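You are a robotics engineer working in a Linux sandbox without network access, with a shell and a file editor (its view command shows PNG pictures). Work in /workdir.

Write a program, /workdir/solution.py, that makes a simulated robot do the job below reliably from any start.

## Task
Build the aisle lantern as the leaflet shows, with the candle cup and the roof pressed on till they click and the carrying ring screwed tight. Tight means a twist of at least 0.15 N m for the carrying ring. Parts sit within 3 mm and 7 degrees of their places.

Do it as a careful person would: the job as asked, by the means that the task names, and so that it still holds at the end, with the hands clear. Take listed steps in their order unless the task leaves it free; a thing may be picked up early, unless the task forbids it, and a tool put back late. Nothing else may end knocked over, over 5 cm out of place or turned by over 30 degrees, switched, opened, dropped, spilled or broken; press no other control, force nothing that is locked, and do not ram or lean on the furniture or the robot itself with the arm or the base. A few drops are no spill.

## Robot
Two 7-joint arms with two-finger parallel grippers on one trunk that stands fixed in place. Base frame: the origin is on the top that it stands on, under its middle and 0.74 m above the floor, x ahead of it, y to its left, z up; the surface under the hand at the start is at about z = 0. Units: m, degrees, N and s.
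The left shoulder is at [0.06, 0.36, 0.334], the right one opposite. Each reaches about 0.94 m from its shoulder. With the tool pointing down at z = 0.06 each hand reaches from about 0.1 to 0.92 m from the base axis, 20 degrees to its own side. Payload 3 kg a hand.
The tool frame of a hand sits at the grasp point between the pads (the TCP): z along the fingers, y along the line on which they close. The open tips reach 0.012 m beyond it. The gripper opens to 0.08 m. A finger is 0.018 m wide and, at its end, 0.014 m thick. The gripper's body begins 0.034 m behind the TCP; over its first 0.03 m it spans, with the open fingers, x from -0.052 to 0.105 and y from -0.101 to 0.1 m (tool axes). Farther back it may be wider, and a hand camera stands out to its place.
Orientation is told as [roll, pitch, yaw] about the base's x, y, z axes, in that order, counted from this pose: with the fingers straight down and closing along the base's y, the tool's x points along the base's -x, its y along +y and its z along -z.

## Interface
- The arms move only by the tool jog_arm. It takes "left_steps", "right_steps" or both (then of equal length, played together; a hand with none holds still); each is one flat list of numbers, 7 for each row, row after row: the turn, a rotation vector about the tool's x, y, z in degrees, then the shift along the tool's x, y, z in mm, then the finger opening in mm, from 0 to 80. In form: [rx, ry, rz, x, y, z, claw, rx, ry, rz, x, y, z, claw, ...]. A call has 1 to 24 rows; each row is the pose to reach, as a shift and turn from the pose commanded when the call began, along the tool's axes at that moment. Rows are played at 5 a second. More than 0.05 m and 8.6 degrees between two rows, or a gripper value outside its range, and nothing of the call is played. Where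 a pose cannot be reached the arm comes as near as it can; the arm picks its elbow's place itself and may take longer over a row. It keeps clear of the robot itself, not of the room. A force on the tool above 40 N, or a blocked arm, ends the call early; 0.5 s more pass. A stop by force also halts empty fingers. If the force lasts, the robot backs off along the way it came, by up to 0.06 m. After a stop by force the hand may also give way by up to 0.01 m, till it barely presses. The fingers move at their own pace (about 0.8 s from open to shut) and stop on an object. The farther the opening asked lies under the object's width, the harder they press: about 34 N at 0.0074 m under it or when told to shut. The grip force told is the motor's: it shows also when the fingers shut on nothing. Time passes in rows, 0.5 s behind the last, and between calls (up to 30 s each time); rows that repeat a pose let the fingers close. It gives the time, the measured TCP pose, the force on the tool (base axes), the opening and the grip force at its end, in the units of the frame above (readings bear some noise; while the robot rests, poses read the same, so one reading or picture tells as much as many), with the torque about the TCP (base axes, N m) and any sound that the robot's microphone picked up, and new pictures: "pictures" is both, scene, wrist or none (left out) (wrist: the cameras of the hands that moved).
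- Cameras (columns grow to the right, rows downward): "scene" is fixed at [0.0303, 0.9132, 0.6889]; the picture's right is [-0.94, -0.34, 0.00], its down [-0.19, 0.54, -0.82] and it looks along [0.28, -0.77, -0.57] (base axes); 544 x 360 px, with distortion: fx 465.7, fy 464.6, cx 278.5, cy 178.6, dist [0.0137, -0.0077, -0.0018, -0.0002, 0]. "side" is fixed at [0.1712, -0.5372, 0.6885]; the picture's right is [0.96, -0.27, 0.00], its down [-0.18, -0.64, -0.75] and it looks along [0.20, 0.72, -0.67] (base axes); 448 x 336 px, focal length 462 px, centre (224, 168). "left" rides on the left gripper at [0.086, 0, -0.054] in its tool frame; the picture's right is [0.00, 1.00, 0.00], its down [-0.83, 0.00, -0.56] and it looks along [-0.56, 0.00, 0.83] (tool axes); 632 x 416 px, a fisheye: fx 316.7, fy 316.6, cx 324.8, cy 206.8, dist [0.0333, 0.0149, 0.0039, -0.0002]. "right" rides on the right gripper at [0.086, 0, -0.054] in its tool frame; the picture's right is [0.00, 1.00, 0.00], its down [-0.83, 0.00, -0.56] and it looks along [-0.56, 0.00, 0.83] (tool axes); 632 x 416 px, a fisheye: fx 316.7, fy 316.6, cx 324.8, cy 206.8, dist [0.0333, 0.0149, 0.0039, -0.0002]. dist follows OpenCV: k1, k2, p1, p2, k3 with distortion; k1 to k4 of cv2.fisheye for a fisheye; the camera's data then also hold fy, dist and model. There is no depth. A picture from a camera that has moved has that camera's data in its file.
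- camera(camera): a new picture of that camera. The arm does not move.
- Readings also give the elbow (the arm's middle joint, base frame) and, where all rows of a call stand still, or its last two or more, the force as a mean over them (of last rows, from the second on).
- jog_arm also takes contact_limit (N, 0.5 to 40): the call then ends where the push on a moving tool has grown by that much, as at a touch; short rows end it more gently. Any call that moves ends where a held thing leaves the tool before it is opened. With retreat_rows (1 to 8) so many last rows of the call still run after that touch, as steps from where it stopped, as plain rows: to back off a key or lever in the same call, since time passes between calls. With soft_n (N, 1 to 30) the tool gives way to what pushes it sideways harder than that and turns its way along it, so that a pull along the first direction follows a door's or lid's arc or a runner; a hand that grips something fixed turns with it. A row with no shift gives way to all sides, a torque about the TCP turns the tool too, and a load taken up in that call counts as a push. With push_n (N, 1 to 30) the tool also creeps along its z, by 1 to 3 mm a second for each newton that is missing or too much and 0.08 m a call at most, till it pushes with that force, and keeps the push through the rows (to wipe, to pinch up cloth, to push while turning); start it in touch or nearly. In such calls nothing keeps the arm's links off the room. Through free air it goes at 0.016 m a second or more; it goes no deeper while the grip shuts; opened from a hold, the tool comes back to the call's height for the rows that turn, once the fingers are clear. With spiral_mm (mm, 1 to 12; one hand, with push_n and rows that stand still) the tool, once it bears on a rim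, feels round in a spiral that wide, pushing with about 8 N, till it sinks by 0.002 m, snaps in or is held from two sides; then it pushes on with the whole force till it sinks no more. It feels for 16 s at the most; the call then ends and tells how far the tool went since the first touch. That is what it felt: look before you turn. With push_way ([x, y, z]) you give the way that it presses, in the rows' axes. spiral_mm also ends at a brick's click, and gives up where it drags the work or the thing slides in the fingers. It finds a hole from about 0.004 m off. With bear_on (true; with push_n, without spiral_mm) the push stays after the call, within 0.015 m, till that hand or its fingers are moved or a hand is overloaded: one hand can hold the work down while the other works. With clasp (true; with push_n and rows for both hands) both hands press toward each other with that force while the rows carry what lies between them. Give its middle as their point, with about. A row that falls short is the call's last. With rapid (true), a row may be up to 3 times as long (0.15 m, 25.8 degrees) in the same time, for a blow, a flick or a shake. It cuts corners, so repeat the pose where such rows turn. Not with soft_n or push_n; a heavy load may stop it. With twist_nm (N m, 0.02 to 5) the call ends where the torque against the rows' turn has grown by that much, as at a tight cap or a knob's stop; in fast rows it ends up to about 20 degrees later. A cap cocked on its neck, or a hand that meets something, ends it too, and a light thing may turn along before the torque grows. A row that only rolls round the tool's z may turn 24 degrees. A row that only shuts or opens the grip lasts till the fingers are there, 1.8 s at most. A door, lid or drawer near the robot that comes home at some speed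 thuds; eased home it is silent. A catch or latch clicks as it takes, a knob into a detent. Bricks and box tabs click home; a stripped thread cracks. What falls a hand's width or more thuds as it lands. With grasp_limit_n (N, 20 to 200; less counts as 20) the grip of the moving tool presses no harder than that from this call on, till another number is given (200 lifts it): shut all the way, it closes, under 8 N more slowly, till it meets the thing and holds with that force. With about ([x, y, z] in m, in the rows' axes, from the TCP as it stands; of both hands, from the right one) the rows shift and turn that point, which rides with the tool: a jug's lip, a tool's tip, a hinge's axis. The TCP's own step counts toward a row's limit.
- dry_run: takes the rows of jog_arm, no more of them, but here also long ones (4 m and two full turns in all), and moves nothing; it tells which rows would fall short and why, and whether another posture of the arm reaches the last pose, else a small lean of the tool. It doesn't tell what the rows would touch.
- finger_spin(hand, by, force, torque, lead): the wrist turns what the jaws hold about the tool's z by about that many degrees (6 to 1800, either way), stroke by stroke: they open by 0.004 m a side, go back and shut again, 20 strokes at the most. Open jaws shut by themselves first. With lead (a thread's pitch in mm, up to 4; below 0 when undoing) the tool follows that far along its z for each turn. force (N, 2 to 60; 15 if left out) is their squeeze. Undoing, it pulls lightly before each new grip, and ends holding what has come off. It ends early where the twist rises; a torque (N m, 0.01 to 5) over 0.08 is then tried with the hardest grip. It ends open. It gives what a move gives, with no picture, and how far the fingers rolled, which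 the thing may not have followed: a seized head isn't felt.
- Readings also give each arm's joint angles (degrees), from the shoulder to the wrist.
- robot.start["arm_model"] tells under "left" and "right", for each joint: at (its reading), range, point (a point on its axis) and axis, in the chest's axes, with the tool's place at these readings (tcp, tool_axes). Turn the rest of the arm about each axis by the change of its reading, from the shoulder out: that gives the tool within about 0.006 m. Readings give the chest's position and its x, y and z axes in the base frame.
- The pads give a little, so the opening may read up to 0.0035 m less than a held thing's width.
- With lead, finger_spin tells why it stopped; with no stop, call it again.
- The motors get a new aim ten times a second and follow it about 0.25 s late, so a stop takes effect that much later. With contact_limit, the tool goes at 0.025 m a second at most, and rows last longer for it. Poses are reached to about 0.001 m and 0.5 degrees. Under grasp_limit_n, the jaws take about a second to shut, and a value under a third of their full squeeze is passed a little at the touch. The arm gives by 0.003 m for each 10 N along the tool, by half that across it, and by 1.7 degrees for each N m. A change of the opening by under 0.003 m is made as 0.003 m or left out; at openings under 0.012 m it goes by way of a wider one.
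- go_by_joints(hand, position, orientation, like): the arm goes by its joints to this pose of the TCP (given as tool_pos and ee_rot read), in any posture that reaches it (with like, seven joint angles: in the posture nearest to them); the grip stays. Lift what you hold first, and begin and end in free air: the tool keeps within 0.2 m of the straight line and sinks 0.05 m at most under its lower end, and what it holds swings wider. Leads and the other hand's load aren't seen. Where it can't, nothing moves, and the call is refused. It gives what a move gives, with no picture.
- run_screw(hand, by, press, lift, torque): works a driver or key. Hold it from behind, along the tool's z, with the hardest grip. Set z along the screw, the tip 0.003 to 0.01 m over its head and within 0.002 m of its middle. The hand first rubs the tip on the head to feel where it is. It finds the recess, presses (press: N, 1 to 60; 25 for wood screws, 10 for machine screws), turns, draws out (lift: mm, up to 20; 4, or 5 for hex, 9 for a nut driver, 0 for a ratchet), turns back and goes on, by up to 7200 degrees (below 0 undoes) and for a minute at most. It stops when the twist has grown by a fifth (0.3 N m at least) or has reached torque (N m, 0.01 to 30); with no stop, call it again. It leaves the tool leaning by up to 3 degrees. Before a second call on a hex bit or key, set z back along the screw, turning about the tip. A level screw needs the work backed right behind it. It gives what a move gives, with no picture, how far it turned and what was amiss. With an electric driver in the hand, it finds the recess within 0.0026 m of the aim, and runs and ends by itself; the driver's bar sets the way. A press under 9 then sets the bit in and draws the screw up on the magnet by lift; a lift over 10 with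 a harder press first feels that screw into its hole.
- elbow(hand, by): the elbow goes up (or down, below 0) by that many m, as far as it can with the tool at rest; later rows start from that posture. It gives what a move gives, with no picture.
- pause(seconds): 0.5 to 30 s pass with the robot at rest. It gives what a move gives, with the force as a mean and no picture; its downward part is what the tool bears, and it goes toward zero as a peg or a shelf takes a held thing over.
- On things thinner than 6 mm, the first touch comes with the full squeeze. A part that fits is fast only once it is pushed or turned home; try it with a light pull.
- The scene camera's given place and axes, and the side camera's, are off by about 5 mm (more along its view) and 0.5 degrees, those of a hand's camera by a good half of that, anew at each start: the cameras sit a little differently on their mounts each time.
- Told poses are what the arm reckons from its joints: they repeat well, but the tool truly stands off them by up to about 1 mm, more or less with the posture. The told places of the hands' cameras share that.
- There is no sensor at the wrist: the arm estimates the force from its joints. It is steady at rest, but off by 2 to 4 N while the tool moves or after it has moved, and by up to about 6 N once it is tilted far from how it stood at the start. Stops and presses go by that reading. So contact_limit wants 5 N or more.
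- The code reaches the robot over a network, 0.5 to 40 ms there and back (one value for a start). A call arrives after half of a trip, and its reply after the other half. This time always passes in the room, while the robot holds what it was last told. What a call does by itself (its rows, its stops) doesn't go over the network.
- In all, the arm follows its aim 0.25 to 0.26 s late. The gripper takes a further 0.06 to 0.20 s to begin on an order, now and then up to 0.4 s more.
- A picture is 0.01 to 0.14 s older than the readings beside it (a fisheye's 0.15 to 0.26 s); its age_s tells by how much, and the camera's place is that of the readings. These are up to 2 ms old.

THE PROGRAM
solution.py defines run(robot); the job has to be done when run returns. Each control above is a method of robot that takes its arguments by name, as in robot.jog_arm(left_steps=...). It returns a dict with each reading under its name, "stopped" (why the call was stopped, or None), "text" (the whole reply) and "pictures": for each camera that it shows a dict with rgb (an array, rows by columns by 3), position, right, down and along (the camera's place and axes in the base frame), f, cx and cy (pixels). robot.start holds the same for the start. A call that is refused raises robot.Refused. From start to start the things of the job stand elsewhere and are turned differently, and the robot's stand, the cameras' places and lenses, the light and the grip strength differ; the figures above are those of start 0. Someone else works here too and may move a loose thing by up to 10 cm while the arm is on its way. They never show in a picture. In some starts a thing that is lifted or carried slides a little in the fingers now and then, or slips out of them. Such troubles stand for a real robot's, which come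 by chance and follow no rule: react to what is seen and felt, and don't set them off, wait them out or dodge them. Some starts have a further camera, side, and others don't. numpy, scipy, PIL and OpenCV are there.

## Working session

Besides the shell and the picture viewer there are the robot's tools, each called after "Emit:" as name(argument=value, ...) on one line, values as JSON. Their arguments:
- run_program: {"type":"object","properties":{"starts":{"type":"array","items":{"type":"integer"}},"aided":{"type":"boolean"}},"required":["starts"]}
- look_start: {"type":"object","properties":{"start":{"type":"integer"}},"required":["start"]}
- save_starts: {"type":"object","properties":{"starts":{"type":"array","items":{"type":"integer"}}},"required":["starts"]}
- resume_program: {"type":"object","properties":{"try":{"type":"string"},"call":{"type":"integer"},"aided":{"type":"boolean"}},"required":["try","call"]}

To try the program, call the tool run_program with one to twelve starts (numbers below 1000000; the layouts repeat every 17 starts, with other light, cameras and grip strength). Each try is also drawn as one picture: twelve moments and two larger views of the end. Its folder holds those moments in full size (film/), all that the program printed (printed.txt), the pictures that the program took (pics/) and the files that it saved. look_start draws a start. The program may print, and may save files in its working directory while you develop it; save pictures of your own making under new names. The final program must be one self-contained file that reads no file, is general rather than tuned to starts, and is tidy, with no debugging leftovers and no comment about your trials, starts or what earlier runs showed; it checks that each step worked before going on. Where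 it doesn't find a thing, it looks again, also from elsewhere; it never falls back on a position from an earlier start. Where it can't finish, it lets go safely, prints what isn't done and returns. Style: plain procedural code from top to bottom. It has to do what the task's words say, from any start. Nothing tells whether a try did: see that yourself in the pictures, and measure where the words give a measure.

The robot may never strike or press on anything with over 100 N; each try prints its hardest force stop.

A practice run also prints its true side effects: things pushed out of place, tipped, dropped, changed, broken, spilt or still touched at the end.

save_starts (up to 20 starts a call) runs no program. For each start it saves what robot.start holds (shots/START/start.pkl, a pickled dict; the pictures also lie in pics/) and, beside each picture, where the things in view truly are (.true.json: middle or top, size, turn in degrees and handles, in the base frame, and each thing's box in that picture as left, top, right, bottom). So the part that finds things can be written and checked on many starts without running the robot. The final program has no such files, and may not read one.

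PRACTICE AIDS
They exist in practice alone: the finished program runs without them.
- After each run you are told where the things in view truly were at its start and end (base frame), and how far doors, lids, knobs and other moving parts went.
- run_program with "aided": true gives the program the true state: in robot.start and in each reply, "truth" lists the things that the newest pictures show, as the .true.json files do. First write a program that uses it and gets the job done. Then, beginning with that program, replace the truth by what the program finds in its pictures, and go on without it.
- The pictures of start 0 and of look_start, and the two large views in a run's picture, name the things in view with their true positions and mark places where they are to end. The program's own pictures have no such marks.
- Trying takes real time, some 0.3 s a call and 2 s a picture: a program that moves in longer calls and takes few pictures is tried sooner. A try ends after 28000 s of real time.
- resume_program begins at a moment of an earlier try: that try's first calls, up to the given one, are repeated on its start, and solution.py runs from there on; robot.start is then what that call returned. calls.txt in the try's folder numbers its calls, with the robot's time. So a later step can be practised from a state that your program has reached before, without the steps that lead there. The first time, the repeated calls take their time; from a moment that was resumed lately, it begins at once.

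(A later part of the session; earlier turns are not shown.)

```bash
cd /workdir; cat src/p5_world.py; cat src/p2_shapes.py
```

```text
# ---------------------------------------------------------------- keeping track of the things

STATIONS = {"left": (0.36, 0.27, 0.36), "right": (0.33, -0.13, 0.36)}
PANES = ["pane 1", "pane 2", "pane 3", "pane 4"]


def group_of(job, name):
    """The things that move along with this one."""
    return next((group for group in (job.lantern, job.rack) if name in group), [name])


def vacant(job, holder, places):
    """The poses of those places in the block or the frame in which no pane stands."""
    panes = [job.things[name] for name in group_of(job, holder) if name in PANES]
    poses = [job.things[holder] @ place for place in places]
    return [pose for pose in poses if all(distance(pose, pane) > 0.03 for pane in panes)]


def relocate(job, name, pose):
    change = pose @ inverse(job.things[name])
    for member in group_of(job, name):
        job.things[member] = change @ job.things[member]


def standing(job, but=()):
    """The shapes and poses of the things that are not in a hand."""
    held = [load.name for load in job.held.values()]
    return [(shape_of(name), pose) for name, pose in job.things.items() if name not in held and name not in but]


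def footprints(job, but):
    """Points of the table that other things and the robot stand on."""
    feet = [grid_of(arm.points[0, :2], 0.05, 0.02) for arm in job.arms.values()] + [grid_of(np.zeros(2), 0.03, 0.02)]
    return np.vstack(feet + [carried(pose, form.shell)[:, :2] for form, pose in standing(job, but)])


def measure_load(view, load):
    """Finds how a held thing sits between the fingers now; it may have slid or swung in them."""
    form = shape_of(load.name)
    spread = (0.002, 0.0004, 0.002, 0.01, 0.04, 0.01)
    pose, match = fit(view, form, view.tool @ load.in_tool, view.tool, spread, view.blockers)
    if match < 0.45:
        for x, z, pitch in itertools.product((0, -0.004, 0.004), (0, 0.004, 0.008), (0, -3, 3, -7, 7)):
            guess = view.tool @ shift(x, 0, z) @ turn("y", pitch) @ load.in_tool
            other, other_match = fit(view, form, guess, view.tool, spread, view.blockers)
            if other_match > match + 0.03:
                pose, match = other, other_match
    if match > 0.2:
        load.in_tool = inverse(view.tool) @ pose
    return match


def measure_pane(view, load):
    """A held pane shows only its edge, so it is the two ends of that edge which tell how it sits."""
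    pose = fit(view, SHAPES["pane"], view.tool @ load.in_tool, view.tool, (1e-6, 0.0005, 1e-6, 0.005, 1e-6, 0.005),
               view.blockers)[0]
    side = np.sign(carried(inverse(pose), view.camera[:3, 3])[0])
    ends = np.array([(0.0485, 0, 0), (0.0485, 0, 0.123), (0.0415, 0, 0.123)]) * [side, 1, 1]
    marks = pixels_of(view, carried(pose, ends))
    rows = np.arange(marks[0, 1] - 40, marks[2, 1] + 40, 0.1)
    line = np.column_stack([np.polyval(np.polyfit(marks[:, 1], marks[:, 0], 1), rows), rows])
    before, after = (sampled(view.lab, line + (0, offset)) for offset in (-1, 1))
    beyond = sampled(view.lab, line - (0, 3))
    pale = np.hypot(beyond[:, 1], beyond[:, 2]) < 0.2 * (beyond[:, 0] + 16)
    change = np.linalg.norm((after - before) * CHANNEL_WEIGHTS, axis=1)
    paired = np.minimum(change, 2 * np.interp(rows + marks[2, 1] - marks[1, 1], rows, ndimage.maximum_filter(change, 60)))
    merits = np.array([(after - before)[:, 1:] @ (0.5, 1) * pale, change + paired])
    merits *= np.exp(-((rows - marks[:2, 1:]) / 25) ** 2)
    found, clear = rows[np.argmax(merits, axis=1)], merits.max(axis=1) > 5

    def moved(step):
        return shift(step[0], 0, step[1]) @ turn("y", step[2])

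    def misfit(step):
        ends_seen = pixels_of(view, carried(view.tool @ moved(step) @ inverse(view.tool) @ pose, ends[:2]))
        return np.r_[(ends_seen[:, 1] - found) * clear * 2, step / (0.001, 0.001, 0.7)]

    load.in_tool = moved(least_squares(misfit, np.zeros(3), x_scale=(0.001, 0.001, 1)).x) @ inverse(view.tool) @ pose


def take_view(job, hand):
    """A picture from the camera of a hand at rest."""
    job.now = job.robot.pause(seconds=0.5)
    take_note(job)
    view = read_view(job.robot.camera(camera=hand)["pictures"][hand])
    view.hand, view.tool = hand, tool_of(job, hand)
    view.camera = view.tool @ job.mounts[hand]
    view.blockers = [(hand_shape(job.now[hand + "_grip_width"]), view.tool)]
    if hand in job.held:
        load = job.held[hand]
        (measure_pane if kind_of(load.name) == "pane" else measure_load)(view, load)
        view.blockers.append((shape_of(load.name), view.tool @ load.in_tool))
    view.maps = colour_maps(view, table_behind(view, job.table, view.blockers))
    return view


def wick_shows(view, candle):
    """Up to 1 if the wick shows on a lying candle, down to -1 if it plainly does not, 0 if the view cannot tell."""
    wick = np.array([(0, 0, z) for z in np.arange(0.051, 0.0551, 0.001)])
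    pixels, across = edge_pixels(view, np.hstack([wick, unit(wick)]), candle)
    seen = inside(view, pixels, 10) & unhidden(view, carried(candle, wick), view.blockers + [(SHAPES["candle"], candle)])
    scale = view.focal[0] / distance(candle, view.camera)
    steps = np.arange(-0.006, 0.0061, 0.0005) * scale
    redness = sampled(view.lab, pixels[:, None] + steps[:, None] * across[:, None]).mean(axis=0) @ (-0.3, 1, 0)
    ridge = np.max(np.minimum(redness[:-12], redness[12:]) - redness[6:-6])
    return np.clip(ridge * 1000 / min(scale, 2500) - 1, -1, 1) * seen.mean() ** 2 * min(scale / 2000, 1)


def wick_up(views, candle, last):
    """The pose of a lying candle, turned end for end if its wick is at the other end."""
    return max(candle, candle @ shift(z=0.0492) @ turn("x", 180),
               key=lambda pose: sum(wick_shows(view, pose) for view in views) + 0.2 * pose[:3, 2] @ last[:3, 2])


def identify(job, views, name, rests, middle, reach):
    """The pose at which the thing best explains colours and edges in the views, or None if it does so nowhere."""
    form, last = shape_of(name), job.things.get(name)
    group = group_of(job, name)
    if last is None:
        riders = [("pane", slot) for slot in SLOTS if name == "block"]
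    else:
        riders = [(rider, inverse(last) @ job.things[rider]) for rider in group if rider != name]
    same_colour = [(rider, pose) for rider, pose in riders if shape_of(rider).colour == form.colour]
    whole = joined([(name, np.eye(4))] + same_colour) if same_colour else form
    guesses = [(0, guess) for turns in rests for guess in search(views, whole, turns, middle, reach, footprints(job, group))]
    best, best_score = None, 0
    for bonus, guess in ([] if last is None else [(0.05, last)]) + guesses:
        view = max(views, key=lambda view: likeness([view], whole, guess[None])[0] / distance(guess, view.camera))
        blockers = view.blockers + standing(job, group) + [(shape_of(rider), guess @ pose) for rider, pose in riders]
        pose, match = fit_on_table(view, form, guess, blockers, kind_of(name) in PERIODS or lies(guess))
        score = match + likeness(views, whole, pose[None])[0]
        if (score > 0.75 or bonus and match > 0.36) and score + bonus > best_score:
            best, best_score = pose, score + bonus
    return wick_up(views, best, last) if name == "candle" and best is not None and lean(best) > 80 else best


def rests_of(job, name):
    """The poses in which a thing may be met on the table, in lists of those that lean alike."""
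    headings = [turn("z", angle) for angle in range(0, 360, 30)]
    if name == "ring":
        return [[turned @ rest for rest in RING_RESTS for turned in headings]]
    tipped = [[turned @ shift(z=0.018 * np.sin(np.radians(tilt))) @ turn("y", tilt) for turned in headings]
              for tilt in TIPPED.get(name, ()) if name in job.dropped]
    return [[turn("z", angle) for angle in range(0, PERIODS.get(name, 1), 15)]] + tipped


def locate(job, views, name):
    """Looks for a thing round the place where it was last. Returns whether it was found."""
    last = job.things[name]
    middle = carried(last, (shape_of(name).low + shape_of(name).high) / 2)[:2]
    rests = rests_of(job, name)
    if name in ("frame", "roof", "block"):
        rests = [[turn("z", angle) @ last for angle in (0, -12, 12, -24, 24, -36, 36)]]
    pose = identify(job, views, name, rests, middle, 0.12)
    if pose is not None:
        relocate(job, name, pose)
    return pose is not None


def discover(job, views, name):
    """Looks for a thing all over the table. Returns whether it was found."""
    pose = identify(job, views, name, rests_of(job, name), (0.38, 0.05), (0.38, 0.6))
    if pose is not None:
        job.things[name] = pose
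    return pose is not None


def look_round(job, hand, place):
    """Up to four views from a place over the table, with the wrist rolled on by a quarter turn each time."""
    arm = job.arms[hand]
    postures, costs = postures_for(job, hand, (shift(*place) @ DOWN)[None])
    postures = np.repeat(postures, 4, axis=0)
    postures[:, 6] = (arm.low[6] + arm.high[6]) / 2 + np.array([-135, -45, 45, 135])
    views = []
    for index in range(4 if np.isfinite(costs[0]) else 0):
        with suppress(NoWay):
            travel(job, hand, None, np.roll(postures, -index, axis=0))
            views.append(take_view(job, hand))
    return views


def set_mount(job, hand, mount, views):
    job.mounts[hand] = mount
    for view in views:
        view.camera = view.tool @ mount
        view.maps = colour_maps(view, table_behind(view, job.table, view.blockers))


def first_survey(job):
    """Finds the table and every thing on it, and how the cameras sit on the hands."""
    views = {hand: look_round(job, hand, STATIONS[hand]) for hand in HANDS}
    if not all(views.values()):
        raise Trouble("the hands cannot get over the table")
    everything = views["left"] + views["right"]
    job.table, job.wall = find_table(everything)
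    for hand in HANDS:
        mounts = [mount_by_fingers(view, job.now[hand + "_grip_width"]) for view in views[hand][:2]]
        set_mount(job, hand, max(mounts, key=lambda result: result[1])[0], views[hand])
    names = [name for name in SHAPES if name != "pane"]
    missing = [name for name in names if not discover(job, everything, name)]
    for hand in HANDS:
        set_mount(job, hand, tilt_of_camera(views[hand], job.things) @ job.mounts[hand], views[hand])
    for hand, place in (("right", (0.42, 0.1, 0.33)), ("left", (0.42, 0.4, 0.36)), ("right", (0.42, -0.32, 0.33))):
        if missing:
            everything += look_round(job, hand, place)
            missing = [name for name in missing if not discover(job, everything, name)]
    if set(missing) - {"leaflet"}:
        raise Trouble("cannot find the " + ", the ".join(missing))
    job.rack += PANES
    job.things.update({pane: job.things["block"] @ slot for pane, slot in zip(PANES, SLOTS)})


def outlooks(job, name):
    """Yields more and more views: from over the place where a thing was last, then from all over the table."""
    places = grid_of((0.38, 0.05), (0.14, 0.36), 0.02)
    places = places[cdist(places, [arm.points[0, :2] for arm in job.arms.values()]).min(axis=1) > 0.31]
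    nearest = places[np.argmin(np.linalg.norm(places - job.things[name][:2, 3], axis=1))]
    first, second = HANDS if nearest[1] > 0.05 else HANDS[::-1]
    views = []
    for hand, place in ((first, (*nearest, 0.33)), (second, STATIONS[second]), (first, STATIONS[first]),
                        ("right", (0.42, 0.1, 0.36))):
        views = views + look_round(job, hand, place)
        if views:
            yield views


def find_again(job, name):
    """Looks from several places for a thing that is not where it was."""
    for views in outlooks(job, name):
        if locate(job, views, name) or (len(views) > 4 and group_of(job, name) == [name] and discover(job, views, name)):
            return
    raise Trouble(f"cannot find the {name}")


def sight_pane(job, views, name, guess):
    """How well a pane at about that pose explains the views, and its pose with the slide along its foot measured."""
    form, others = SHAPES["pane"], standing(job, [name])
    sightings = [(0, 0, 100)]
    for view in views:
        pose, match = best_fit(view, form, [guess @ turn("x", tilt) for tilt in (0, -2, 2)], guess,
                               (0.004, 0.0005, 0.0005, 0.015, 0.005, 0.005), view.blockers + others)
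        sightings.append((match + likeness([view], form, pose[None], gap=0.004)[0], difference(guess, pose)[0],
                          len(seen_edges(view, form, guess, view.blockers + others))))
    sightings = np.array(sightings)
    score, slide = np.average(sightings[:, :2], axis=0, weights=sightings[:, 2])
    return score, guess @ shift(slide)


def find_pane(job, name):
    """Finds a fallen pane in a free slot, leaning from there on its neighbour, or in a free groove."""
    for views in outlooks(job, name):
        locate(job, views, "block")
        slots = vacant(job, "block", SLOTS)
        guesses = [(job.rack, slot) for slot in slots]
        guesses += [(job.rack, slot @ shift(z=0.021) @ turn("x", -27 * side)) for slot in slots for side in (-1, 1)
                    if any(distance(slot @ shift(0, 0.048 * side), job.things[pane]) < 0.02 for pane in job.rack[1:])]
        guesses += [(job.lantern, groove) for groove in vacant(job, "frame", GROOVES)]
        score, pose, group = max(((*sight_pane(job, views, name, guess), group) for group, guess in guesses),
                                 key=lambda sighting: sighting[0])
        if score > 0.6:
            job.things[name] = pose
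            group.append(name)
            return
    raise Trouble(f"cannot find the {name}")


# ---------------------------------------------------------------- shapes of the things
# A shape is a set of surfaces, each a grid of corners: rows follow a profile from the bottom up,
# columns go round it. Every thing has its origin in the middle of its foot.


def lathe(profile, sides=36):
    """The surface that a profile of (radius, height) in mm sweeps round z."""
    angles = np.arange(sides) * 2 * np.pi / sides
    return np.array([[(radius * np.cos(a), radius * np.sin(a), z) for a in angles] for radius, z in profile]) / 1000


def stack(levels, x=0, y=0):
    """The surface through rectangles of (half length, half width, height) round (x, y), all in mm."""
    return np.array([[(x + u * length, y + v * width, z) for u, v in ((1, 1), (-1, 1), (-1, -1), (1, -1))]
                     for length, width, z in levels]) / 1000


def squares(levels, x=0, y=0):
    return stack([(half, half, z) for half, z in levels], x, y)


def torus(radius, tube, height):
    angles = np.radians(np.arange(-180, 181, 30))
    profile = np.column_stack([radius + tube * np.cos(angles), tube * np.sin(angles)])
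    return carried(shift(z=height / 1000) @ turn("x", 90), lathe(profile, 32))


def post(inner, outer, floor, levels):
    """A corner post with a groove in each of two sides; levels are (outer wall of the grooves, height)."""
    rows = [[(x, y, z) for x, y in ((outer, outer), (inner, outer), (inner, wall), (floor, wall), (floor, floor),
                                    (wall, floor), (wall, inner), (outer, inner))] for wall, z in levels]
    return np.array(rows + [[(outer - 1, outer - 1, levels[-1][1])] * 8]) / 1000


def copies(angles, *grids):
    return [carried(turn("z", angle), grid) for angle in angles for grid in grids]


def edge_samples(starts, ends, normals, other_normals, spacing):
    """Rows of place, direction and the normals of both faces, spread along edges."""
    lengths = np.linalg.norm(ends - starts, axis=1)
    real = (lengths > 1e-5) & (np.sum(normals * other_normals, axis=1) < 0.9999)
    counts = np.where(real, np.maximum(1, np.round(lengths / spacing)), 0).astype(int)
    index = np.repeat(np.arange(len(counts)), counts)
    part = (np.arange(len(index)) - (np.cumsum(counts) - counts)[index] + 0.5) / counts[index]
    along = (ends - starts)[index]
    return np.hstack([starts[index] + part[:, None] * along, unit(along), normals[index], other_normals[index]])


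def face_samples(quads, normals, spacing):
    """Rows of place and normal, spread over faces."""
    rows = []
    for (a, b, c, d), normal in zip(quads, normals):
        counts = [int(np.linalg.norm(side) / spacing) + 1 for side in ((b - a + c - d) / 2, d - a)]
        u, v = (w.reshape(-1, 1) for w in np.meshgrid(*[(np.arange(n) + 0.5) / n for n in counts]))
        places = (1 - v) * (a + u * (b - a)) + v * (d + u * (c - d))
        rows.append(np.hstack([places, np.tile(normal, (len(places), 1))]))
    return np.vstack(rows)


def shape(colour, *grids, spacing=0.002):
    """Samples of the edges and faces of some surfaces, and a thinned shell of points for collision checks."""
    edges, all_quads, all_normals = [], [], []
    for grid in grids:
        beside = np.roll(grid, -1, axis=1)
        quads = np.stack([grid[:-1], beside[:-1], beside[1:], grid[1:]], axis=2)
        normals = unit(np.cross(quads[:, :, 2] - quads[:, :, 0], quads[:, :, 3] - quads[:, :, 1]))
        for group in ((grid[1:-1], beside[1:-1], normals[:-1], normals[1:]),
                      (grid[:-1], grid[1:], np.roll(normals, 1, axis=1), normals)):
            edges.append(edge_samples(*(a.reshape(-1, 3) for a in group), spacing))
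        all_quads.append(quads.reshape(-1, 4, 3))
        all_normals.append(normals.reshape(-1, 3))
    edges, quads, normals = np.vstack(edges), np.vstack(all_quads), np.vstack(all_normals)
    faces = face_samples(quads, normals, 4 * spacing)
    points = np.vstack([edges[:, :3], faces[:, :3]])
    return SimpleNamespace(colour=colour, grids=grids, quads=quads, normals=normals, edges=edges,
                           outline=hull_edges(quads.reshape(-1, 3), spacing), faces=thinned(faces, 3 * spacing),
                           shell=thinned(points, 3 * spacing), low=points.min(axis=0), high=points.max(axis=0))


def hull_edges(corners, spacing):
    """Edge samples of the convex hull in random order, the sharp edges taken most often."""
    hull = ConvexHull(corners)
    normals = hull.equations[:, :3]
    edges = np.vstack([edge_samples(corners[hull.simplices[:, k - 1]], corners[hull.simplices[:, k - 2]], normals,
                                    normals[hull.neighbors[:, k]], spacing) for k in range(3)])
    bends = np.arccos(np.sum(edges[:, 6:9] * edges[:, 9:], axis=1))
    return np.random.default_rng(0).choice(edges, 600, p=bends / bends.sum())


def thinned(rows, spacing):
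    """One of the rows from each cube of that size, in random order."""
    index = np.unique(np.floor(rows[:, :3] / spacing), axis=0, return_index=True)[1]
    return rows[np.random.default_rng(0).permutation(index)]


def hand_shape(width):
    """The fingers and the gripper's body, a little larger than they are, in the tool frame."""
    finger = np.vstack([stack([(length, (outer - inner) / 2, z)], y=width * 500 + (outer + inner) / 2)
                        for length, inner, outer, z in ((13, 12, 36, -40), (12, 14, 30, -22), (10, 7, 17, -7.5),
                                                        (10, -0.5, 17, -7), (10, -0.5, 15.5, 11), (0, 7, 7, 11))])
    return shape("grey", *copies((0, 180), finger), stack([(25, 104, -70), (25, 104, -32), (0, 0, -32)]), spacing=0.01)


def finger_marks(width):
    """The edges of the finger pads that the hand's camera sees sharply, as a shape without faces."""
    lines = np.array([[(9, 1.5, 9.4), (9, 7.5, 9.4)], [(9, 9.3, -5), (9, 9.3, 7.5)], [(9, 14.3, -5), (9, 14.3, 7.5)],
                      [(-8, 7.8, -6.2), (7, 7.8, -6.2)], [(-7.3, 1.5, -6.2), (-7.3, 7, -6.2)]]) / 1000
    lines = np.vstack([(lines + [0, width / 2, 0]) * [1, side, 1] for side in (1, -1)])
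    normals = [np.tile(normal, (len(lines), 1)) for normal in ((1.0, 0, 0), (0, 0, -1.0))]
    return SimpleNamespace(edges=edge_samples(lines[:, 0], lines[:, 1], *normals, 0.0005), quads=np.zeros((0, 4, 3)))


QUARTERS = (0, 90, 180, 270)
SHAPES = {
    "leaflet": shape("white", stack([(210, 96.5, 0), (210, 1, 265), (0, 0, 265)]), spacing=0.004),
    "frame": shape("white", squares([(0, 0), (67.2, 0), (67.2, 8.4), (61.8, 8.4), (61.8, 18), (0, 18)]),
                   lathe([(5.4, 18), (5.4, 25), (0, 25)], 16),
                   *copies(QUARTERS, post(45, 59.1, 49.05, [(54, 18), (54, 137.7), (56, 142)]),
                           squares([(2.55, 18), (2.55, 137.7), (1.9, 142), (0, 142)], 47.4, 47.4))),
    "roof": shape("white", squares([(0, 0), (63.25, 0), (63.25, 11.2), (17.8, 49.7), (17.8, 68), (0, 68)]),
                  lathe([(3.9, 68), (3.9, 91.2), (0, 91.2)], 16)),
    "block": shape("yellow", stack([(0, 0, 0), (96, 40, 0), (96, 40, 31.7), (0, 0, 31.7)])),
    "hood": shape("yellow", lathe([(4.5, 0), (27.15, 0), (27.15, 9), (15.8, 12.1), (4.5, 12.1), (4.5, 0)])),
    "cup": shape("yellow", lathe([(0, 0), (19.05, 0), (19.05, 3), (6.65, 15.8), (6.65, 20), (22.25, 29), (22.25, 47.5),
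                                  (18.3, 47.5), (18.3, 33), (0, 33)])),
    "ring": shape("yellow", lathe([(0, 10), (4.8, 10), (4.8, 0), (14, 0), (14, 11.2), (4.5, 21), (0, 21)]),
                  torus(15.1, 2.85, 36.6)),
    "candle": shape("pink", lathe([(0, 0), (18, 0), (18, 49.2), (0, 49.2)])),
    "pane": shape("yellow", carried(shift(z=0.0615) @ turn("x", 90), stack(
        [(41.5, 54.5, -1.5), (48.5, 61.5, -1.5), (48.5, 61.5, 1.5), (41.5, 54.5, 1.5), (41.5, 54.5, -1.5)]))),
}
# After how many degrees round the vertical a thing on the table looks the same again; the others are round.
PERIODS = {"leaflet": 180, "frame": 90, "roof": 90, "block": 180, "pane": 180, "ring": 360}
# Where the panes stand in their block, and where in the frame.
SLOTS = [shift(x, 0, 0.008) @ turn("z", 90) for x in (-0.072, -0.024, 0.024, 0.072)]
GROOVES = [turn("z", angle) @ shift(0, 0.0518, 0.018) for angle in QUARTERS]


def kind_of(name):
    return name.split()[0]


def shape_of(name):
    return SHAPES[kind_of(name)]


def joined(members):
    """One shape from pairs of name and pose, in the colour of the first."""
    return shape(shape_of(members[0][0]).colour,
                 *(carried(pose, grid) for name, pose in members for grid in shape_of(name).grids))


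def ring_lying(roll):
    """The pose in which the ring rests on its nut and its loop, rolled that far round its own axis."""
    nut, loop = (grid.reshape(-1, 3) for grid in SHAPES["ring"].grids)
    poses = [turn("zx", (roll, tilt)) for tilt in np.arange(75, 115, 0.5)]
    pose = min(poses, key=lambda pose: abs(carried(pose, nut)[:, 2].min() - carried(pose, loop)[:, 2].min()))
    return shift(z=-carried(pose, nut)[:, 2].min()) @ pose


RING_RESTS = [ring_lying(roll) for roll in (0, 30, -30, 60, -60, 90)]
# How far a thing that has tipped over may lean: lying on its side, or propped on something.
TIPPED = {"candle": (90, 60, 35), "cup": (80,)}
```

```bash
cd /workdir/dev; cat calls.py; cat harness.py; python3 calls.py ../runs/027_start81 100 130 2>&1 | cut -c1-260; cat ../runs/027_start81/printed.txt | tail -20
```

```text
import sys,pickle,numpy as np
S,C=pickle.load(open(f'/workdir/runs/{sys.argv[1]}/state.pkl','rb'))
a,b=int(sys.argv[2]),int(sys.argv[3]); full=len(sys.argv)>4
for i in range(a,min(b,len(C))+1):
    tag,n,k,r=C[i-1]
    if n in('camera',): continue
    h=k.get('hand') or ('left' if 'left_steps' in k else 'right' if 'right_steps' in k else None)
    if h is None: continue
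    st=k.get(h+'_steps'); o={x:(np.round(y,2).tolist() if isinstance(y,list) else y) for x,y in k.items() if 'steps' not in x and x not in('hand','position','orientation','like')}
    print(i,tag,n[:3],h[0],f't{r["time_s"]:.1f}',(len(st)//7,np.round(st[-7:],1).tolist()) if st else '',o,r[h+'_tool_pos'],r[h+'_ee_rot'],'F',r[h+'_ft_force'],'T',r[h+'_ft_torque'],'w',r[h+'_grip_width'],[l[:60] for l in r['text'].split('\n') if l.startswith('heard')],(r['stopped'] or '')[:60])
    if full: print(r['text'])
import pickle,time,sys,traceback,functools,numpy as np
import sol, truth
LIMIT=[1400]; LOG=[]; TAG=['']; TRUE={}; JOB=[None]; CALLS=[]
class Spy:
    def __init__(s,r,verbose=False):
        s._r=r; s.start=r.start; s.Refused=r.Refused; s.last=r.start; s.v=verbose; s.truth=[]; s.n=0
    def __getattr__(s,n):
        f=getattr(s._r,n)
        def call(**k):
            if s.last['time_s']>LIMIT[0]: raise RuntimeError('dev time limit')
            r=f(**k); s.n+=1
            if 'left_tool_pos' in r: s.last=r
            CALLS.append((TAG[0],n,k,{a:b for a,b in r.items() if a!='pictures'}))
            for c,p in (r.get('pictures') or {}).items():
                LOG.append((TAG[0],c,{**s.last,**r,'pictures':{c:p}}))
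                s.truth=r.get('truth') or []
                TRUE.clear(); TRUE.update(truth.true_things(s.truth))
            if n=='go_by_joints' and 'like' in k:
                d=np.array(r[k['hand']+'_joint angles'])-k['like']
                if np.abs(d).max()>10: print('  [posture off]',k['hand'],np.round(k['like']),np.round(d))
            if n in('jog_arm','go_by_joints','pause'):
                ex=[l[:150] for l in r['text'].split('\n') if l.startswith('heard') or 'out of reach' in l]
                if r.get('stopped') and 'as much as was asked' not in r['stopped']: ex.append(r['stopped'][:90])
                if ex and s.v: print(f'  [{s.n} t{r["time_s"]:.0f} {TAG[0]}]',ex)
            return r
        return call
def err(name,pose):
    c=[v for k,v in TRUE.items() if sol.kind_of(k)==sol.kind_of(name)]
    if not c: return ''
    t=min(c,key=lambda v:sol.distance(v,pose)); per=sol.PERIODS.get(sol.kind_of(name),0)
    if name=='ring': per=0
    d=(pose[:3,3]-t[:3,3])*1000; a=(sol.heading(pose[:3,0])-sol.heading(t[:3,0])+per/2)%per-per/2 if per else 0
    return f'err({d[0]:.1f},{d[1]:.1f},{d[2]:.1f};{a:.0f})'
def wrap(name,after=None,tag=None):
    f=getattr(sol,name)
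    @functools.wraps(f)
    def g(*a,**k):
        old=TAG[0]
        if tag: TAG[0]=tag(*a,**k)
        try: r=f(*a,**k)
        finally: TAG[0]=old
        if after: after(r,*a,**k)
        return r
    setattr(sol,name,g)
STATE={}
def snap():
    j=JOB[0]
    if j is not None: STATE[len(LOG)-1]=pickle.loads(pickle.dumps({k:v for k,v in vars(j).items() if k not in('robot','now','arms')}))
def instrument():
    def begun(r,*a): JOB[0]=r
    wrap('begin',begun)
    wrap('take_view',lambda r,*a:snap())
    def looked(r,job,hand,name,*a):
        an=sol.anchor_of(job,name); t=f'  #{len(LOG)-1} look {hand[0]} {an} moved {r*1000:.1f} {err(an,job.things[an])}'
        if hand in job.held:
            l=job.held[hand]; t+=f' | {l.name} {err(l.name,sol.tool_of(job,hand)@l.in_tool)}'
        print(t)
    wrap('look_for',looked)
    def took(r,job,name,plan): print(f'take {name} {plan.hand} cost {plan.cost:.1f} lean {180-sol.lean(plan.tool):.0f} ->',r,job.now[plan.hand+'_grip_width'],'t',job.now['time_s'])
    wrap('take',took,lambda job,name,plan:'take '+name)
    wrap('insert',None,lambda job,hand,*a:'ins '+job.held[hand].name)
    wrap('install',None,lambda job,name:name)
    wrap('right_pane',lambda r,*a:print('righted'),lambda job,name:'right '+name)
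    wrap('put_down',lambda r,*a:print('put down'),lambda job,hand,*a:'put '+job.held[hand].name)
    wrap('hand_over',lambda r,*a:print('handed over'),lambda *a:'hand over'); wrap('screw_down',None,lambda *a:'screw')
    wrap('slide_frame',lambda r,*a:print('slid frame'))
    wrap('find_again',lambda r,job,name:print('found again',name),lambda job,name:'find '+name)
def save(): pickle.dump(LOG,open('log.pkl','wb')); pickle.dump((STATE,CALLS),open('state.pkl','wb'))
def main(robot,fn=None):
    out=sys.stdout; sys.stdout=open('trace.txt','w',buffering=1)
    instrument(); t0=time.time(); spy=Spy(robot,True)
    try: (fn or sol.run)(spy)
    except Exception: traceback.print_exc(file=sys.stdout)
    print('END calls',spy.n,'pics',len(LOG),'sim',spy.last['time_s'],'real',round(time.time()-t0),'cpu',round(time.process_time()))
    save(); sys.stdout=out
def number(): 
    import os; return int(os.getcwd().split('start')[-1])
def survey(spy):
    job=sol.begin(spy); sol.persist(job,'survey'); return job
def drop(job,hand,rows,tilt=0,aside=np.zeros(3),roll=0):
    """lift at the usual pace and let go in the given row"""
    load=job.held.pop(hand); T=job.aim[hand]
    R=[(sol.difference(T,sol.shift(*aside*(i>=2))@sol.shift(z=0.0175*min(i,8))@T@sol.turn('yx',(-tilt*min(i,8)/8,roll*min(i,8)/8))),0 if i<rows else min(0.08,load.width+0.005)) for i in range(1,11)]
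    sol.jog(job,hand,R); job.things[load.name]=T@load.in_tool; job.now=job.robot.pause(seconds=2)
    sol.lose(job,load.name,'was dropped on purpose')
def true_state(name):
    out={}
    for l in LOG[-4:]:
        for t in l[2].get('truth') or []:
            if truth.NAMES.get(t['name'])==sol.kind_of(name) and (t['tilt']>5 or name not in sol.PANES): out[str(t['centre'])]=(t['centre'],t['yaw'],t['tilt'])
    return list(out.values())
def tumble(spy,steps=('frame','cup','candle','pane 1','pane 2')):
    job=survey(spy); rng=np.random.default_rng(number()); lift=sol.lift; count={}
    def bad_lift(job,hand):
        name=job.held[hand].name; n=count.get(name,0)
        tipped=sol.lean(job.things[name])>10
        if tipped: count[name]=9
        if n>=3 or tipped or name not in steps: return lift(job,hand)
        count[name]=n+1
        if name in sol.PANES:
            nb=min((p for p in job.rack[1:] if p!=name),key=lambda p:sol.distance(job.things[p],job.things[name]))
            drop(job,hand,int(rng.integers(4,7)),aside=-sol.unit(job.things[nb][:3,3]-job.things[name][:3,3])*0.0008*(n+1))
        else: drop(job,hand,int(rng.integers(6,8)),50+5*n)
    sol.lift=bad_lift
    wrap('find_fallen',lambda r,job,name:print('FOUND',name,'lean',round(sol.lean(job.things[name])),'at',np.round(sol.carried(job.things[name],(sol.shape_of(name).low+sol.shape_of(name).high)/2),3),'head',round(sol.heading(job.things[name][:3,2])),true_state(name)))
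    for step in steps:
        n=0
        def once(job,step,f=sol.do_step):
            f(job,step)
        if not sol.persist(job,step): print('GAVE UP',step,true_state(step)); break
100 take candle jog l t174.2 (1, [0.0, 0.0, 0.0, 0.0, 0.0, 0.0, 54.0]) {} [0.3299, 0.5752, 0.3101] [-35.6, -6.5, -101.4] F [-1.8, 0.8, -1.8] T [-0.32, -0.22, -0.28] w 0.0541 [] 
101  jog l t175.2 (1, [0.0, 0.0, 0.0, 0.0, 0.0, 0.0, 54.0]) {} [0.3299, 0.5752, 0.3101] [-35.6, -6.5, -101.4] F [-1.7, 0.8, -2.0] T [-0.33, -0.21, -0.28] w 0.0541 [] 
102  jog r t176.0 (1, [0.0, 0.0, 0.0, 0.0, 0.0, 0.0, 62.0]) {} [0.1633, -0.1812, 0.8275] [0.2, 0.0, 53.7] F [0.6, 0.2, -0.1] T [-0.25, 0.07, -0.03] w 0.0621 [] 
103  jog l t176.7 (1, [0.0, 0.0, 0.0, 0.0, 0.0, 0.0, 54.0]) {} [0.3299, 0.5752, 0.3101] [-35.6, -6.5, -101.4] F [-1.7, 0.8, -1.8] T [-0.32, -0.21, -0.28] w 0.0541 [] 
104  jog r t177.4 (1, [0.0, 0.0, 0.0, 0.0, 0.0, 0.0, 62.0]) {} [0.1633, -0.1812, 0.8275] [0.2, 0.0, 53.7] F [0.8, 0.0, 0.0] T [-0.23, 0.08, -0.04] w 0.0621 [] 
105  jog l t178.2 (1, [0.0, 0.0, 0.0, 0.0, 0.0, 0.0, 54.0]) {} [0.3299, 0.5752, 0.3101] [-35.6, -6.5, -101.4] F [-1.7, 0.7, -1.9] T [-0.32, -0.21, -0.3] w 0.0541 [] 
106  jog r t178.9 (1, [0.0, 0.0, 0.0, 0.0, 0.0, 0.0, 62.0]) {} [0.1633, -0.1812, 0.8275] [0.2, 0.0, 53.7] F [0.7, 0.0, 0.0] T [-0.23, 0.08, -0.04] w 0.0621 [] 
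107  jog l t179.7 (1, [0.0, 0.0, 0.0, 0.0, 0.0, 0.0, 54.0]) {} [0.3299, 0.5752, 0.3101] [-35.6, -6.5, -101.4] F [-1.8, 0.9, -1.8] T [-0.33, -0.23, -0.28] w 0.0541 [] 
108  jog r t180.4 (1, [0.0, 0.0, 0.0, 0.0, 0.0, 0.0, 62.0]) {} [0.1633, -0.1812, 0.8275] [0.2, 0.0, 53.7] F [0.6, -0.1, 0.0] T [-0.22, 0.07, -0.03] w 0.0621 [] 
```

```bash
cd /workdir/dev; python3 calls.py ../runs/027_start80 232 245 2>&1 | cut -c1-260; cat kin.py | head -120; cat kin.sh
```

```text
232 take hood go_ l t425.7  {} [0.494, 0.077, 0.5371] [0.2, 0.4, -101.2] F [-1.4, -1.0, 0.0] T [0.15, -0.19, 0.22] w 0.0722 [] 
233 take hood go_ l t428.2  {} [0.4814, 0.199, 0.1539] [0.1, 0.1, -14.9] F [-0.4, 1.4, 0.3] T [0.06, -0.03, 0.23] w 0.0722 [] 
236 take hood jog l t434.1 (4, [0.0, -0.0, -0.0, 0.8, 0.0, 97.7, 72.0]) {'contact_limit': 10} [0.4804, 0.1995, 0.0561] [0.1, 0.2, -15.0] F [-1.0, -0.5, 0.5] T [0.17, -0.12, 0.24] w 0.0722 [] 
239 take hood jog l t436.8 (3, [0.0, -0.0, -0.0, 0.2, 0.2, 42.3, 72.0]) {'contact_limit': 8} [0.486, 0.2007, 0.0462] [0.1, -0.5, -14.6] F [-0.4, -0.6, -0.5] T [0.13, -0.01, 0.11] w 0.0722 [] stopped in row 2 (left hand): the arm was blocked (forearm o
240 take hood jog l t438.7 (7, [-0.0, -0.0, -0.0, -0.9, 0.2, -107.8, 72.0]) {} [0.4856, 0.2005, 0.1539] [0.1, -0.5, -14.6] F [-0.7, -0.3, 0.1] T [0.08, -0.02, 0.02] w 0.0722 [] 
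241  jog l t439.4 (1, [0.0, 0.0, 0.0, 0.0, 0.0, 0.0, 72.0]) {} [0.4857, 0.2004, 0.1539] [0.1, -0.5, -14.6] F [-0.8, -0.2, 0.0] T [0.08, -0.01, 0.03] w 0.0722 [] 
242  jog l t441.7 (9, [-0.0, -0.0, -0.0, -1.4, 0.3, -156.0, 72.0]) {} [0.4856, 0.2003, 0.3097] [0.1, -0.5, -14.6] F [-1.8, -0.4, 0.2] T [0.24, -0.22, -0.01] w 0.0722 [] 
243  jog r t442.4 (1, [0.0, 0.0, 0.0, 0.0, 0.0, 0.0, 56.0]) {} [0.1634, -0.1807, 0.8277] [0.0, 0.3, 79.0] F [-0.5, -0.4, 0.6] T [0.11, -0.01, 0.06] w 0.0559 [] 
244 find hood go_ l t447.8  {} [0.4802, 0.1903, 0.3304] [0.2, 0.1, 158.2] F [-0.3, 0.9, -0.5] T [0.01, -0.11, 0.14] w 0.0722 [] 
"""Kinematic dry run of the job's logic with perfect sight."""
import sys,time,pickle,traceback,numpy as np
import sol, truth
from sol import *
lay=pickle.load(open('/workdir/dev/layouts.pkl','rb'))
class Refused(Exception): pass
class Fake:
    Refused=Refused
    def __init__(s,st):
        s.start=st; s.arms={h:read_arm(st,h) for h in HANDS}; s.q={h:np.array(st[h+'_joint angles'],float) for h in HANDS}; s.w={h:0.08 for h in HANDS}
        for a in s.arms.values(): a.high[3]+=4
        s.n=0
    def read(s,stopped=None):
        r={'stopped':stopped,'text':'','time_s':0}; s.n+=1
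        for h in HANDS:
            T=tool_poses(s.arms[h],s.q[h][None])[0]
            r.update({h+'_tool_pos':T[:3,3].tolist(),h+'_ee_rot':Rotation.from_matrix((T@DOWN)[:3,:3]).as_euler('xyz',degrees=True).tolist(),h+'_joint angles':s.q[h].tolist(),h+'_grip_width':s.w[h],h+'_ft_force':[0,0,0],h+'_ft_torque':[0,0,0]})
        return r
    def go_by_joints(s,hand,position,orientation,like):
        s.q[hand]=solve(s.arms[hand],(shift(*position)@turn('xyz',orientation)@DOWN)[None],np.array([like]))[0][0]; return s.read()
    def jog_arm(s,left_steps=None,right_steps=None,**o):
        for h,st in(('left',left_steps),('right',right_steps)):
            if st:
                rows=np.reshape(st,(-1,7)); T=tool_poses(s.arms[h],s.q[h][None])[0]
                for r in rows[np.unique(np.r_[np.arange(0,len(rows),4),len(rows)-1])]:
                    s.q[h]=solve(s.arms[h],nudged(T,np.r_[r[3:6]/1000,np.radians(r[:3])])[None],s.q[h][None])[0][0]
                s.w[h]=max(rows[-1,6]/1000,0.003)
        return s.read()
    def pause(s,**k): return s.read()
OUT=[]; DO=sol.do_step
def d(p): return f"{p.hand[0]}{p.cost:.1f}/{np.degrees(np.arcsin(p.tool[2,0])):.0f}"
def patch():
    sol.take_view=lambda job,hand:SimpleNamespace(blockers=[]); sol.look_for=lambda *a:0; sol.take_note=lambda job:None
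    sol.fit=lambda view,form,pose,*a:(pose,1.0-difference(a[0],pose)[5]**2); sol.press_home=lambda *a:None; sol.screw_down=lambda job:sol.reach_loop(job); sol.print=lambda *a:OUT.append('| '+' '.join(map(str,a))) if ':' in str(a[0]) else None
    def grasp(job,hand,name,in_tool,width,tol=0,fb=True):
        job.held[hand]=SimpleNamespace(name=name,in_tool=in_tool,width=width,opening=job.opening[hand],for_building=fb); set_opening(job,hand,width); return True
    sol.grasp=grasp
    take=sol.take
    def t(job,name,plan):
        r=take(job,name,plan); OUT.append(f'{name[:2]}:{d(plan)}'+('' if r else '!')); return r
    sol.take=t
    put=sol.put_down
    def p(job,hand,spots): put(job,hand,spots); OUT.append('>')
    sol.put_down=p
def things_of(s,seed=None):
    things={**{k:v for k,v in truth.layout(s).items() if k=='leaflet'},**{k:v.copy() for k,v in lay[s].items()}}
    if seed:
        rng=np.random.default_rng(seed)
        for name in rng.permutation(['frame','cup','candle','roof','hood','ring'])[:3]:
            for _ in range(100):
                a=rng.uniform(0,2*np.pi); c=shift(*things[name][:2,3]); P=shift(*rng.uniform(0.04,0.1)*np.array([np.cos(a),np.sin(a)]))@c@turn('z',rng.uniform(-180,180))@inverse(c)@things[name]
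                pts=carried(P,shape_of(name).shell)[:,:2]
                oth=np.vstack([carried(v,shape_of(k).shell)[:,:2] for k,v in things.items() if k!=name])
                if cKDTree(oth).query(pts)[0].min()>0.025 and cdist(pts,[(0,0),(0.06,0.36),(0.06,-0.36)]).min(axis=0).__gt__([0.1,0.14,0.14]).all() and P[0,3]>0.08 and P[1,3]>-0.36: things[name]=P; break
    return things
def go(s,seed=None,lying=None):
    st=pickle.load(open(f'/workdir/shots/{s}/start.pkl','rb')); robot=Fake(st); OUT.clear()
    def survey(job):
        job.things=things_of(s,seed); job.rack+=PANES
        job.things.update({pane: job.things["block"] @ slot for pane, slot in zip(PANES, SLOTS)})
        job.table=np.array([[1,0,-0.75],[-1,0,-0.1],[0,1,-0.7],[0,-1,-0.45]]) if s==5 else job.table
        if lying:
            rng=np.random.default_rng(s)
            for name in('candle','cup'):
                for _ in range(100):
                    P=shift(*job.things[name][:2,3]+rng.normal(size=2)*0.02)@turn('z',rng.uniform(0,360))@shift(z=0.018)@turn('y',TIPPED[name][0])
                    if cKDTree(footprints(job,[name])).query(carried(P,shape_of(name).shell)[:,:2])[0].min()>0.008: job.things[name]=P; break
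        go.job=job
    sol.first_survey=survey
    t0=time.time()
    def once(job,step): sol.do_step(job,step); return True
    sol.persist=once
    if lying: sol.PANES=[]; sol.do_step=lambda job,step,f=DO: f(job,step) if step in('survey','frame') else install(job,step) if step in('cup','candle') else None
    try: sol.run(robot)
    except Exception as e: OUT.append('FAIL '+(str(e) if isinstance(e,Trouble) else traceback.format_exc()[-500:]))
    print(s,seed or '',' '.join(OUT),f'({time.time()-t0:.0f}s)',flush=True)
if __name__=='__main__':
    patch()
    for s in eval(sys.argv[1]): go(*s) if isinstance(s,tuple) else go(s)
#!/bin/bash
cd /workdir/dev; export OMP_NUM_THREADS=1
python3 kin.py "list($1)[0::2]" > /tmp/a.txt 2>&1 & python3 kin.py "list($1)[1::2]" > /tmp/b.txt 2>&1; wait; cat /tmp/a.txt /tmp/b.txt | sort -n -s
```

```bash
cd /workdir/dev; tail -32 ../runs/027_start81/trace.txt | cut -c1-300; python3 calls.py 027_start81 80 100 | cut -c1-220; tail -30 ../runs/027_start81/calls.txt | cut -c1-250
```

```text
  #8 look r frame moved 3.2 err(0.1,-0.5,-0.5;0)
  #9 look r frame moved 83.2 err(0.8,-2.4,-0.5;1)
take frame right cost -0.1 lean 0 -> False 0.0337 t 79.4
slid frame
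  #10 look r cup moved 0.7 err(0.4,-0.2,0.0;0)
  #11 look r cup moved 0.4 err(0.5,0.1,0.0;0)
take cup right cost 0.6 lean 0 -> True 0.0442 t 95.6
  #12 look r frame moved 4.0 err(0.1,-0.3,-0.5;-0) | cup err(-0.1,-0.1,0.8;0)
  #13 look r frame moved 0.7 err(0.2,-0.1,-0.5;-1) | cup err(0.1,-0.0,0.4;0)
cup down 0.0018 [-1.0, -0.1, -1.1] False
  #14 look r frame moved 0.1 err(0.3,-0.2,-0.5;-1) | cup err(0.2,-0.4,0.9;0)
cup seated [-0.2  0.   1.9] [0.2 0.3 0.2]
  [61 t119 cup] ['heard: snap']
pressed 22 True 0.0188 [-4.7, -10.0, 19.9]
candle: the left arm has no way there: it found no way there; nothing moved
candle: the left arm has no way there: it found no way there; nothing moved
candle: the left arm has no way there: it found no way there; nothing moved
candle: the left arm has no way there: it found no way there; nothing moved
candle: the left arm has no way there: it found no way there; nothing moved
candle: the left arm has no way there: it found no way there; nothing moved
candle: the left arm has no way there: it found no way there; nothing moved
candle: the left arm has no way there: it found no way there; nothing moved
candle: the left arm has no way there: it found no way there; nothing moved
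candle: the left arm has no way there: it found no way there; nothing moved
Not done: candle, pane 1, pane 2, pane 3, pane 4, roof, hood, ring, screwing
END calls 108 pics 15 sim 180.4 real 352 cpu 36
80  jog l t153.1 (10, [0.0, -0.0, 0.0, -18.6, -94.6, -132.1, 54.0]) {} [0.3298, 0.5752, 0.3103] [-35.5, -6.5, -101.4] F [-1.7, 0.9, -1.9] T [-0.33, -0.21, -0.28] w 0.0541 [] 
81  jog r t153.9 (1, [0.0, 0.0, 0.0, 0.0, 0.0, 0.0, 62.0]) {} [0.1632, -0.1812, 0.8276] [0.2, 0.0, 53.7] F [0.8, 0.0, 0.0] T [-0.23, 0.1, -0.05] w 0.0621 [] 
82 take candle jog l t155.2 (1, [0.0, 0.0, 0.0, 0.0, 0.0, 0.0, 54.0]) {} [0.3299, 0.5752, 0.3101] [-35.6, -6.5, -101.4] F [-1.7, 0.9, -1.9] T [-0.33, -0.21, -0.26] w 0.0541 [] 
83  jog l t156.2 (1, [0.0, 0.0, 0.0, 0.0, 0.0, 0.0, 54.0]) {} [0.3299, 0.5752, 0.3101] [-35.6, -6.5, -101.4] F [-1.8, 0.8, -1.8] T [-0.33, -0.21, -0.28] w 0.0541 [] 
84  jog r t157.0 (1, [0.0, 0.0, 0.0, 0.0, 0.0, 0.0, 62.0]) {} [0.1633, -0.1812, 0.8275] [0.2, 0.0, 53.7] F [0.8, -0.1, 0.1] T [-0.22, 0.1, -0.05] w 0.0621 [] 
85 take candle jog l t158.4 (1, [0.0, 0.0, 0.0, 0.0, 0.0, 0.0, 54.0]) {} [0.3299, 0.5752, 0.3101] [-35.6, -6.5, -101.4] F [-1.7, 0.8, -1.8] T [-0.33, -0.22, -0.3] w 0.0541 [] 
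86  jog l t159.4 (1, [0.0, 0.0, 0.0, 0.0, 0.0, 0.0, 54.0]) {} [0.3299, 0.5752, 0.3101] [-35.6, -6.5, -101.4] F [-1.7, 0.8, -1.8] T [-0.33, -0.23, -0.28] w 0.0541 [] 
87  jog r t160.2 (1, [0.0, 0.0, 0.0, 0.0, 0.0, 0.0, 62.0]) {} [0.1633, -0.1812, 0.8275] [0.2, 0.0, 53.7] F [0.9, -0.1, 0.1] T [-0.22, 0.1, -0.05] w 0.0621 [] 
88 take candle jog l t161.5 (1, [0.0, 0.0, 0.0, 0.0, 0.0, 0.0, 54.0]) {} [0.3299, 0.5752, 0.3101] [-35.6, -6.5, -101.4] F [-1.7, 0.8, -1.9] T [-0.31, -0.21, -0.28] w 0.0541 [] 
89  jog l t162.5 (1, [0.0, 0.0, 0.0, 0.0, 0.0, 0.0, 54.0]) {} [0.3299, 0.5752, 0.3101] [-35.6, -6.5, -101.4] F [-1.7, 0.9, -1.9] T [-0.34, -0.2, -0.28] w 0.0541 [] 
90  jog r t163.2 (1, [0.0, 0.0, 0.0, 0.0, 0.0, 0.0, 62.0]) {} [0.1633, -0.1812, 0.8275] [0.2, 0.0, 53.7] F [0.8, 0.0, 0.1] T [-0.24, 0.09, -0.04] w 0.0621 [] 
91 take candle jog l t164.8 (1, [0.0, 0.0, 0.0, 0.0, 0.0, 0.0, 54.0]) {} [0.3299, 0.5752, 0.3101] [-35.6, -6.5, -101.4] F [-1.8, 0.8, -2.0] T [-0.33, -0.22, -0.29] w 0.0541 [] 
92  jog l t165.8 (1, [0.0, 0.0, 0.0, 0.0, 0.0, 0.0, 54.0]) {} [0.3299, 0.5752, 0.3101] [-35.6, -6.5, -101.4] F [-1.8, 0.9, -1.9] T [-0.33, -0.22, -0.28] w 0.0541 [] 
93  jog r t166.5 (1, [0.0, 0.0, 0.0, 0.0, 0.0, 0.0, 62.0]) {} [0.1633, -0.1812, 0.8275] [0.2, 0.0, 53.7] F [0.7, 0.1, 0.1] T [-0.24, 0.08, -0.04] w 0.0621 [] 
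94 take candle jog l t167.9 (1, [0.0, 0.0, 0.0, 0.0, 0.0, 0.0, 54.0]) {} [0.3299, 0.5752, 0.3101] [-35.6, -6.5, -101.4] F [-1.7, 0.8, -1.8] T [-0.32, -0.22, -0.28] w 0.0541 [] 
95  jog l t168.9 (1, [0.0, 0.0, 0.0, 0.0, 0.0, 0.0, 54.0]) {} [0.3299, 0.5752, 0.3101] [-35.6, -6.5, -101.4] F [-1.6, 0.9, -1.8] T [-0.34, -0.21, -0.27] w 0.0541 [] 
96  jog r t169.7 (1, [0.0, 0.0, 0.0, 0.0, 0.0, 0.0, 62.0]) {} [0.1633, -0.1812, 0.8275] [0.2, 0.0, 53.7] F [0.8, 0.1, 0.1] T [-0.25, 0.09, -0.04] w 0.0621 [] 
97 take candle jog l t171.1 (1, [0.0, 0.0, 0.0, 0.0, 0.0, 0.0, 54.0]) {} [0.3299, 0.5752, 0.3101] [-35.6, -6.5, -101.4] F [-1.9, 0.8, -1.9] T [-0.33, -0.22, -0.28] w 0.0541 [] 
98  jog l t172.1 (1, [0.0, 0.0, 0.0, 0.0, 0.0, 0.0, 54.0]) {} [0.3299, 0.5752, 0.3101] [-35.6, -6.5, -101.4] F [-1.7, 0.8, -1.9] T [-0.33, -0.22, -0.27] w 0.0541 [] 
99  jog r t172.8 (1, [0.0, 0.0, 0.0, 0.0, 0.0, 0.0, 62.0]) {} [0.1633, -0.1812, 0.8275] [0.2, 0.0, 53.7] F [0.8, 0.1, 0.0] T [-0.23, 0.1, -0.04] w 0.0621 [] 
100 take candle jog l t174.2 (1, [0.0, 0.0, 0.0, 0.0, 0.0, 0.0, 54.0]) {} [0.3299, 0.5752, 0.3101] [-35.6, -6.5, -101.4] F [-1.8, 0.8, -1.8] T [-0.32, -0.22, -0.28] w 0.0541 [] 
79 150.6 s jog_arm
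80 153.1 s jog_arm
81 153.9 s jog_arm
82 155.2 s jog_arm
83 156.2 s jog_arm
84 157.0 s jog_arm
85 158.4 s jog_arm
86 159.4 s jog_arm
87 160.2 s jog_arm
88 161.5 s jog_arm
89 162.5 s jog_arm
90 163.2 s jog_arm
91 164.8 s jog_arm
92 165.8 s jog_arm
93 166.5 s jog_arm
94 167.9 s jog_arm
95 168.9 s jog_arm
96 169.7 s jog_arm
97 171.1 s jog_arm
98 172.1 s jog_arm
99 172.8 s jog_arm
100 174.2 s jog_arm
101 175.2 s jog_arm
102 176.0 s jog_arm
103 176.7 s jog_arm
104 177.4 s jog_arm
105 178.2 s jog_arm
106 178.9 s jog_arm
107 179.7 s jog_arm
108 180.4 s jog_arm
```

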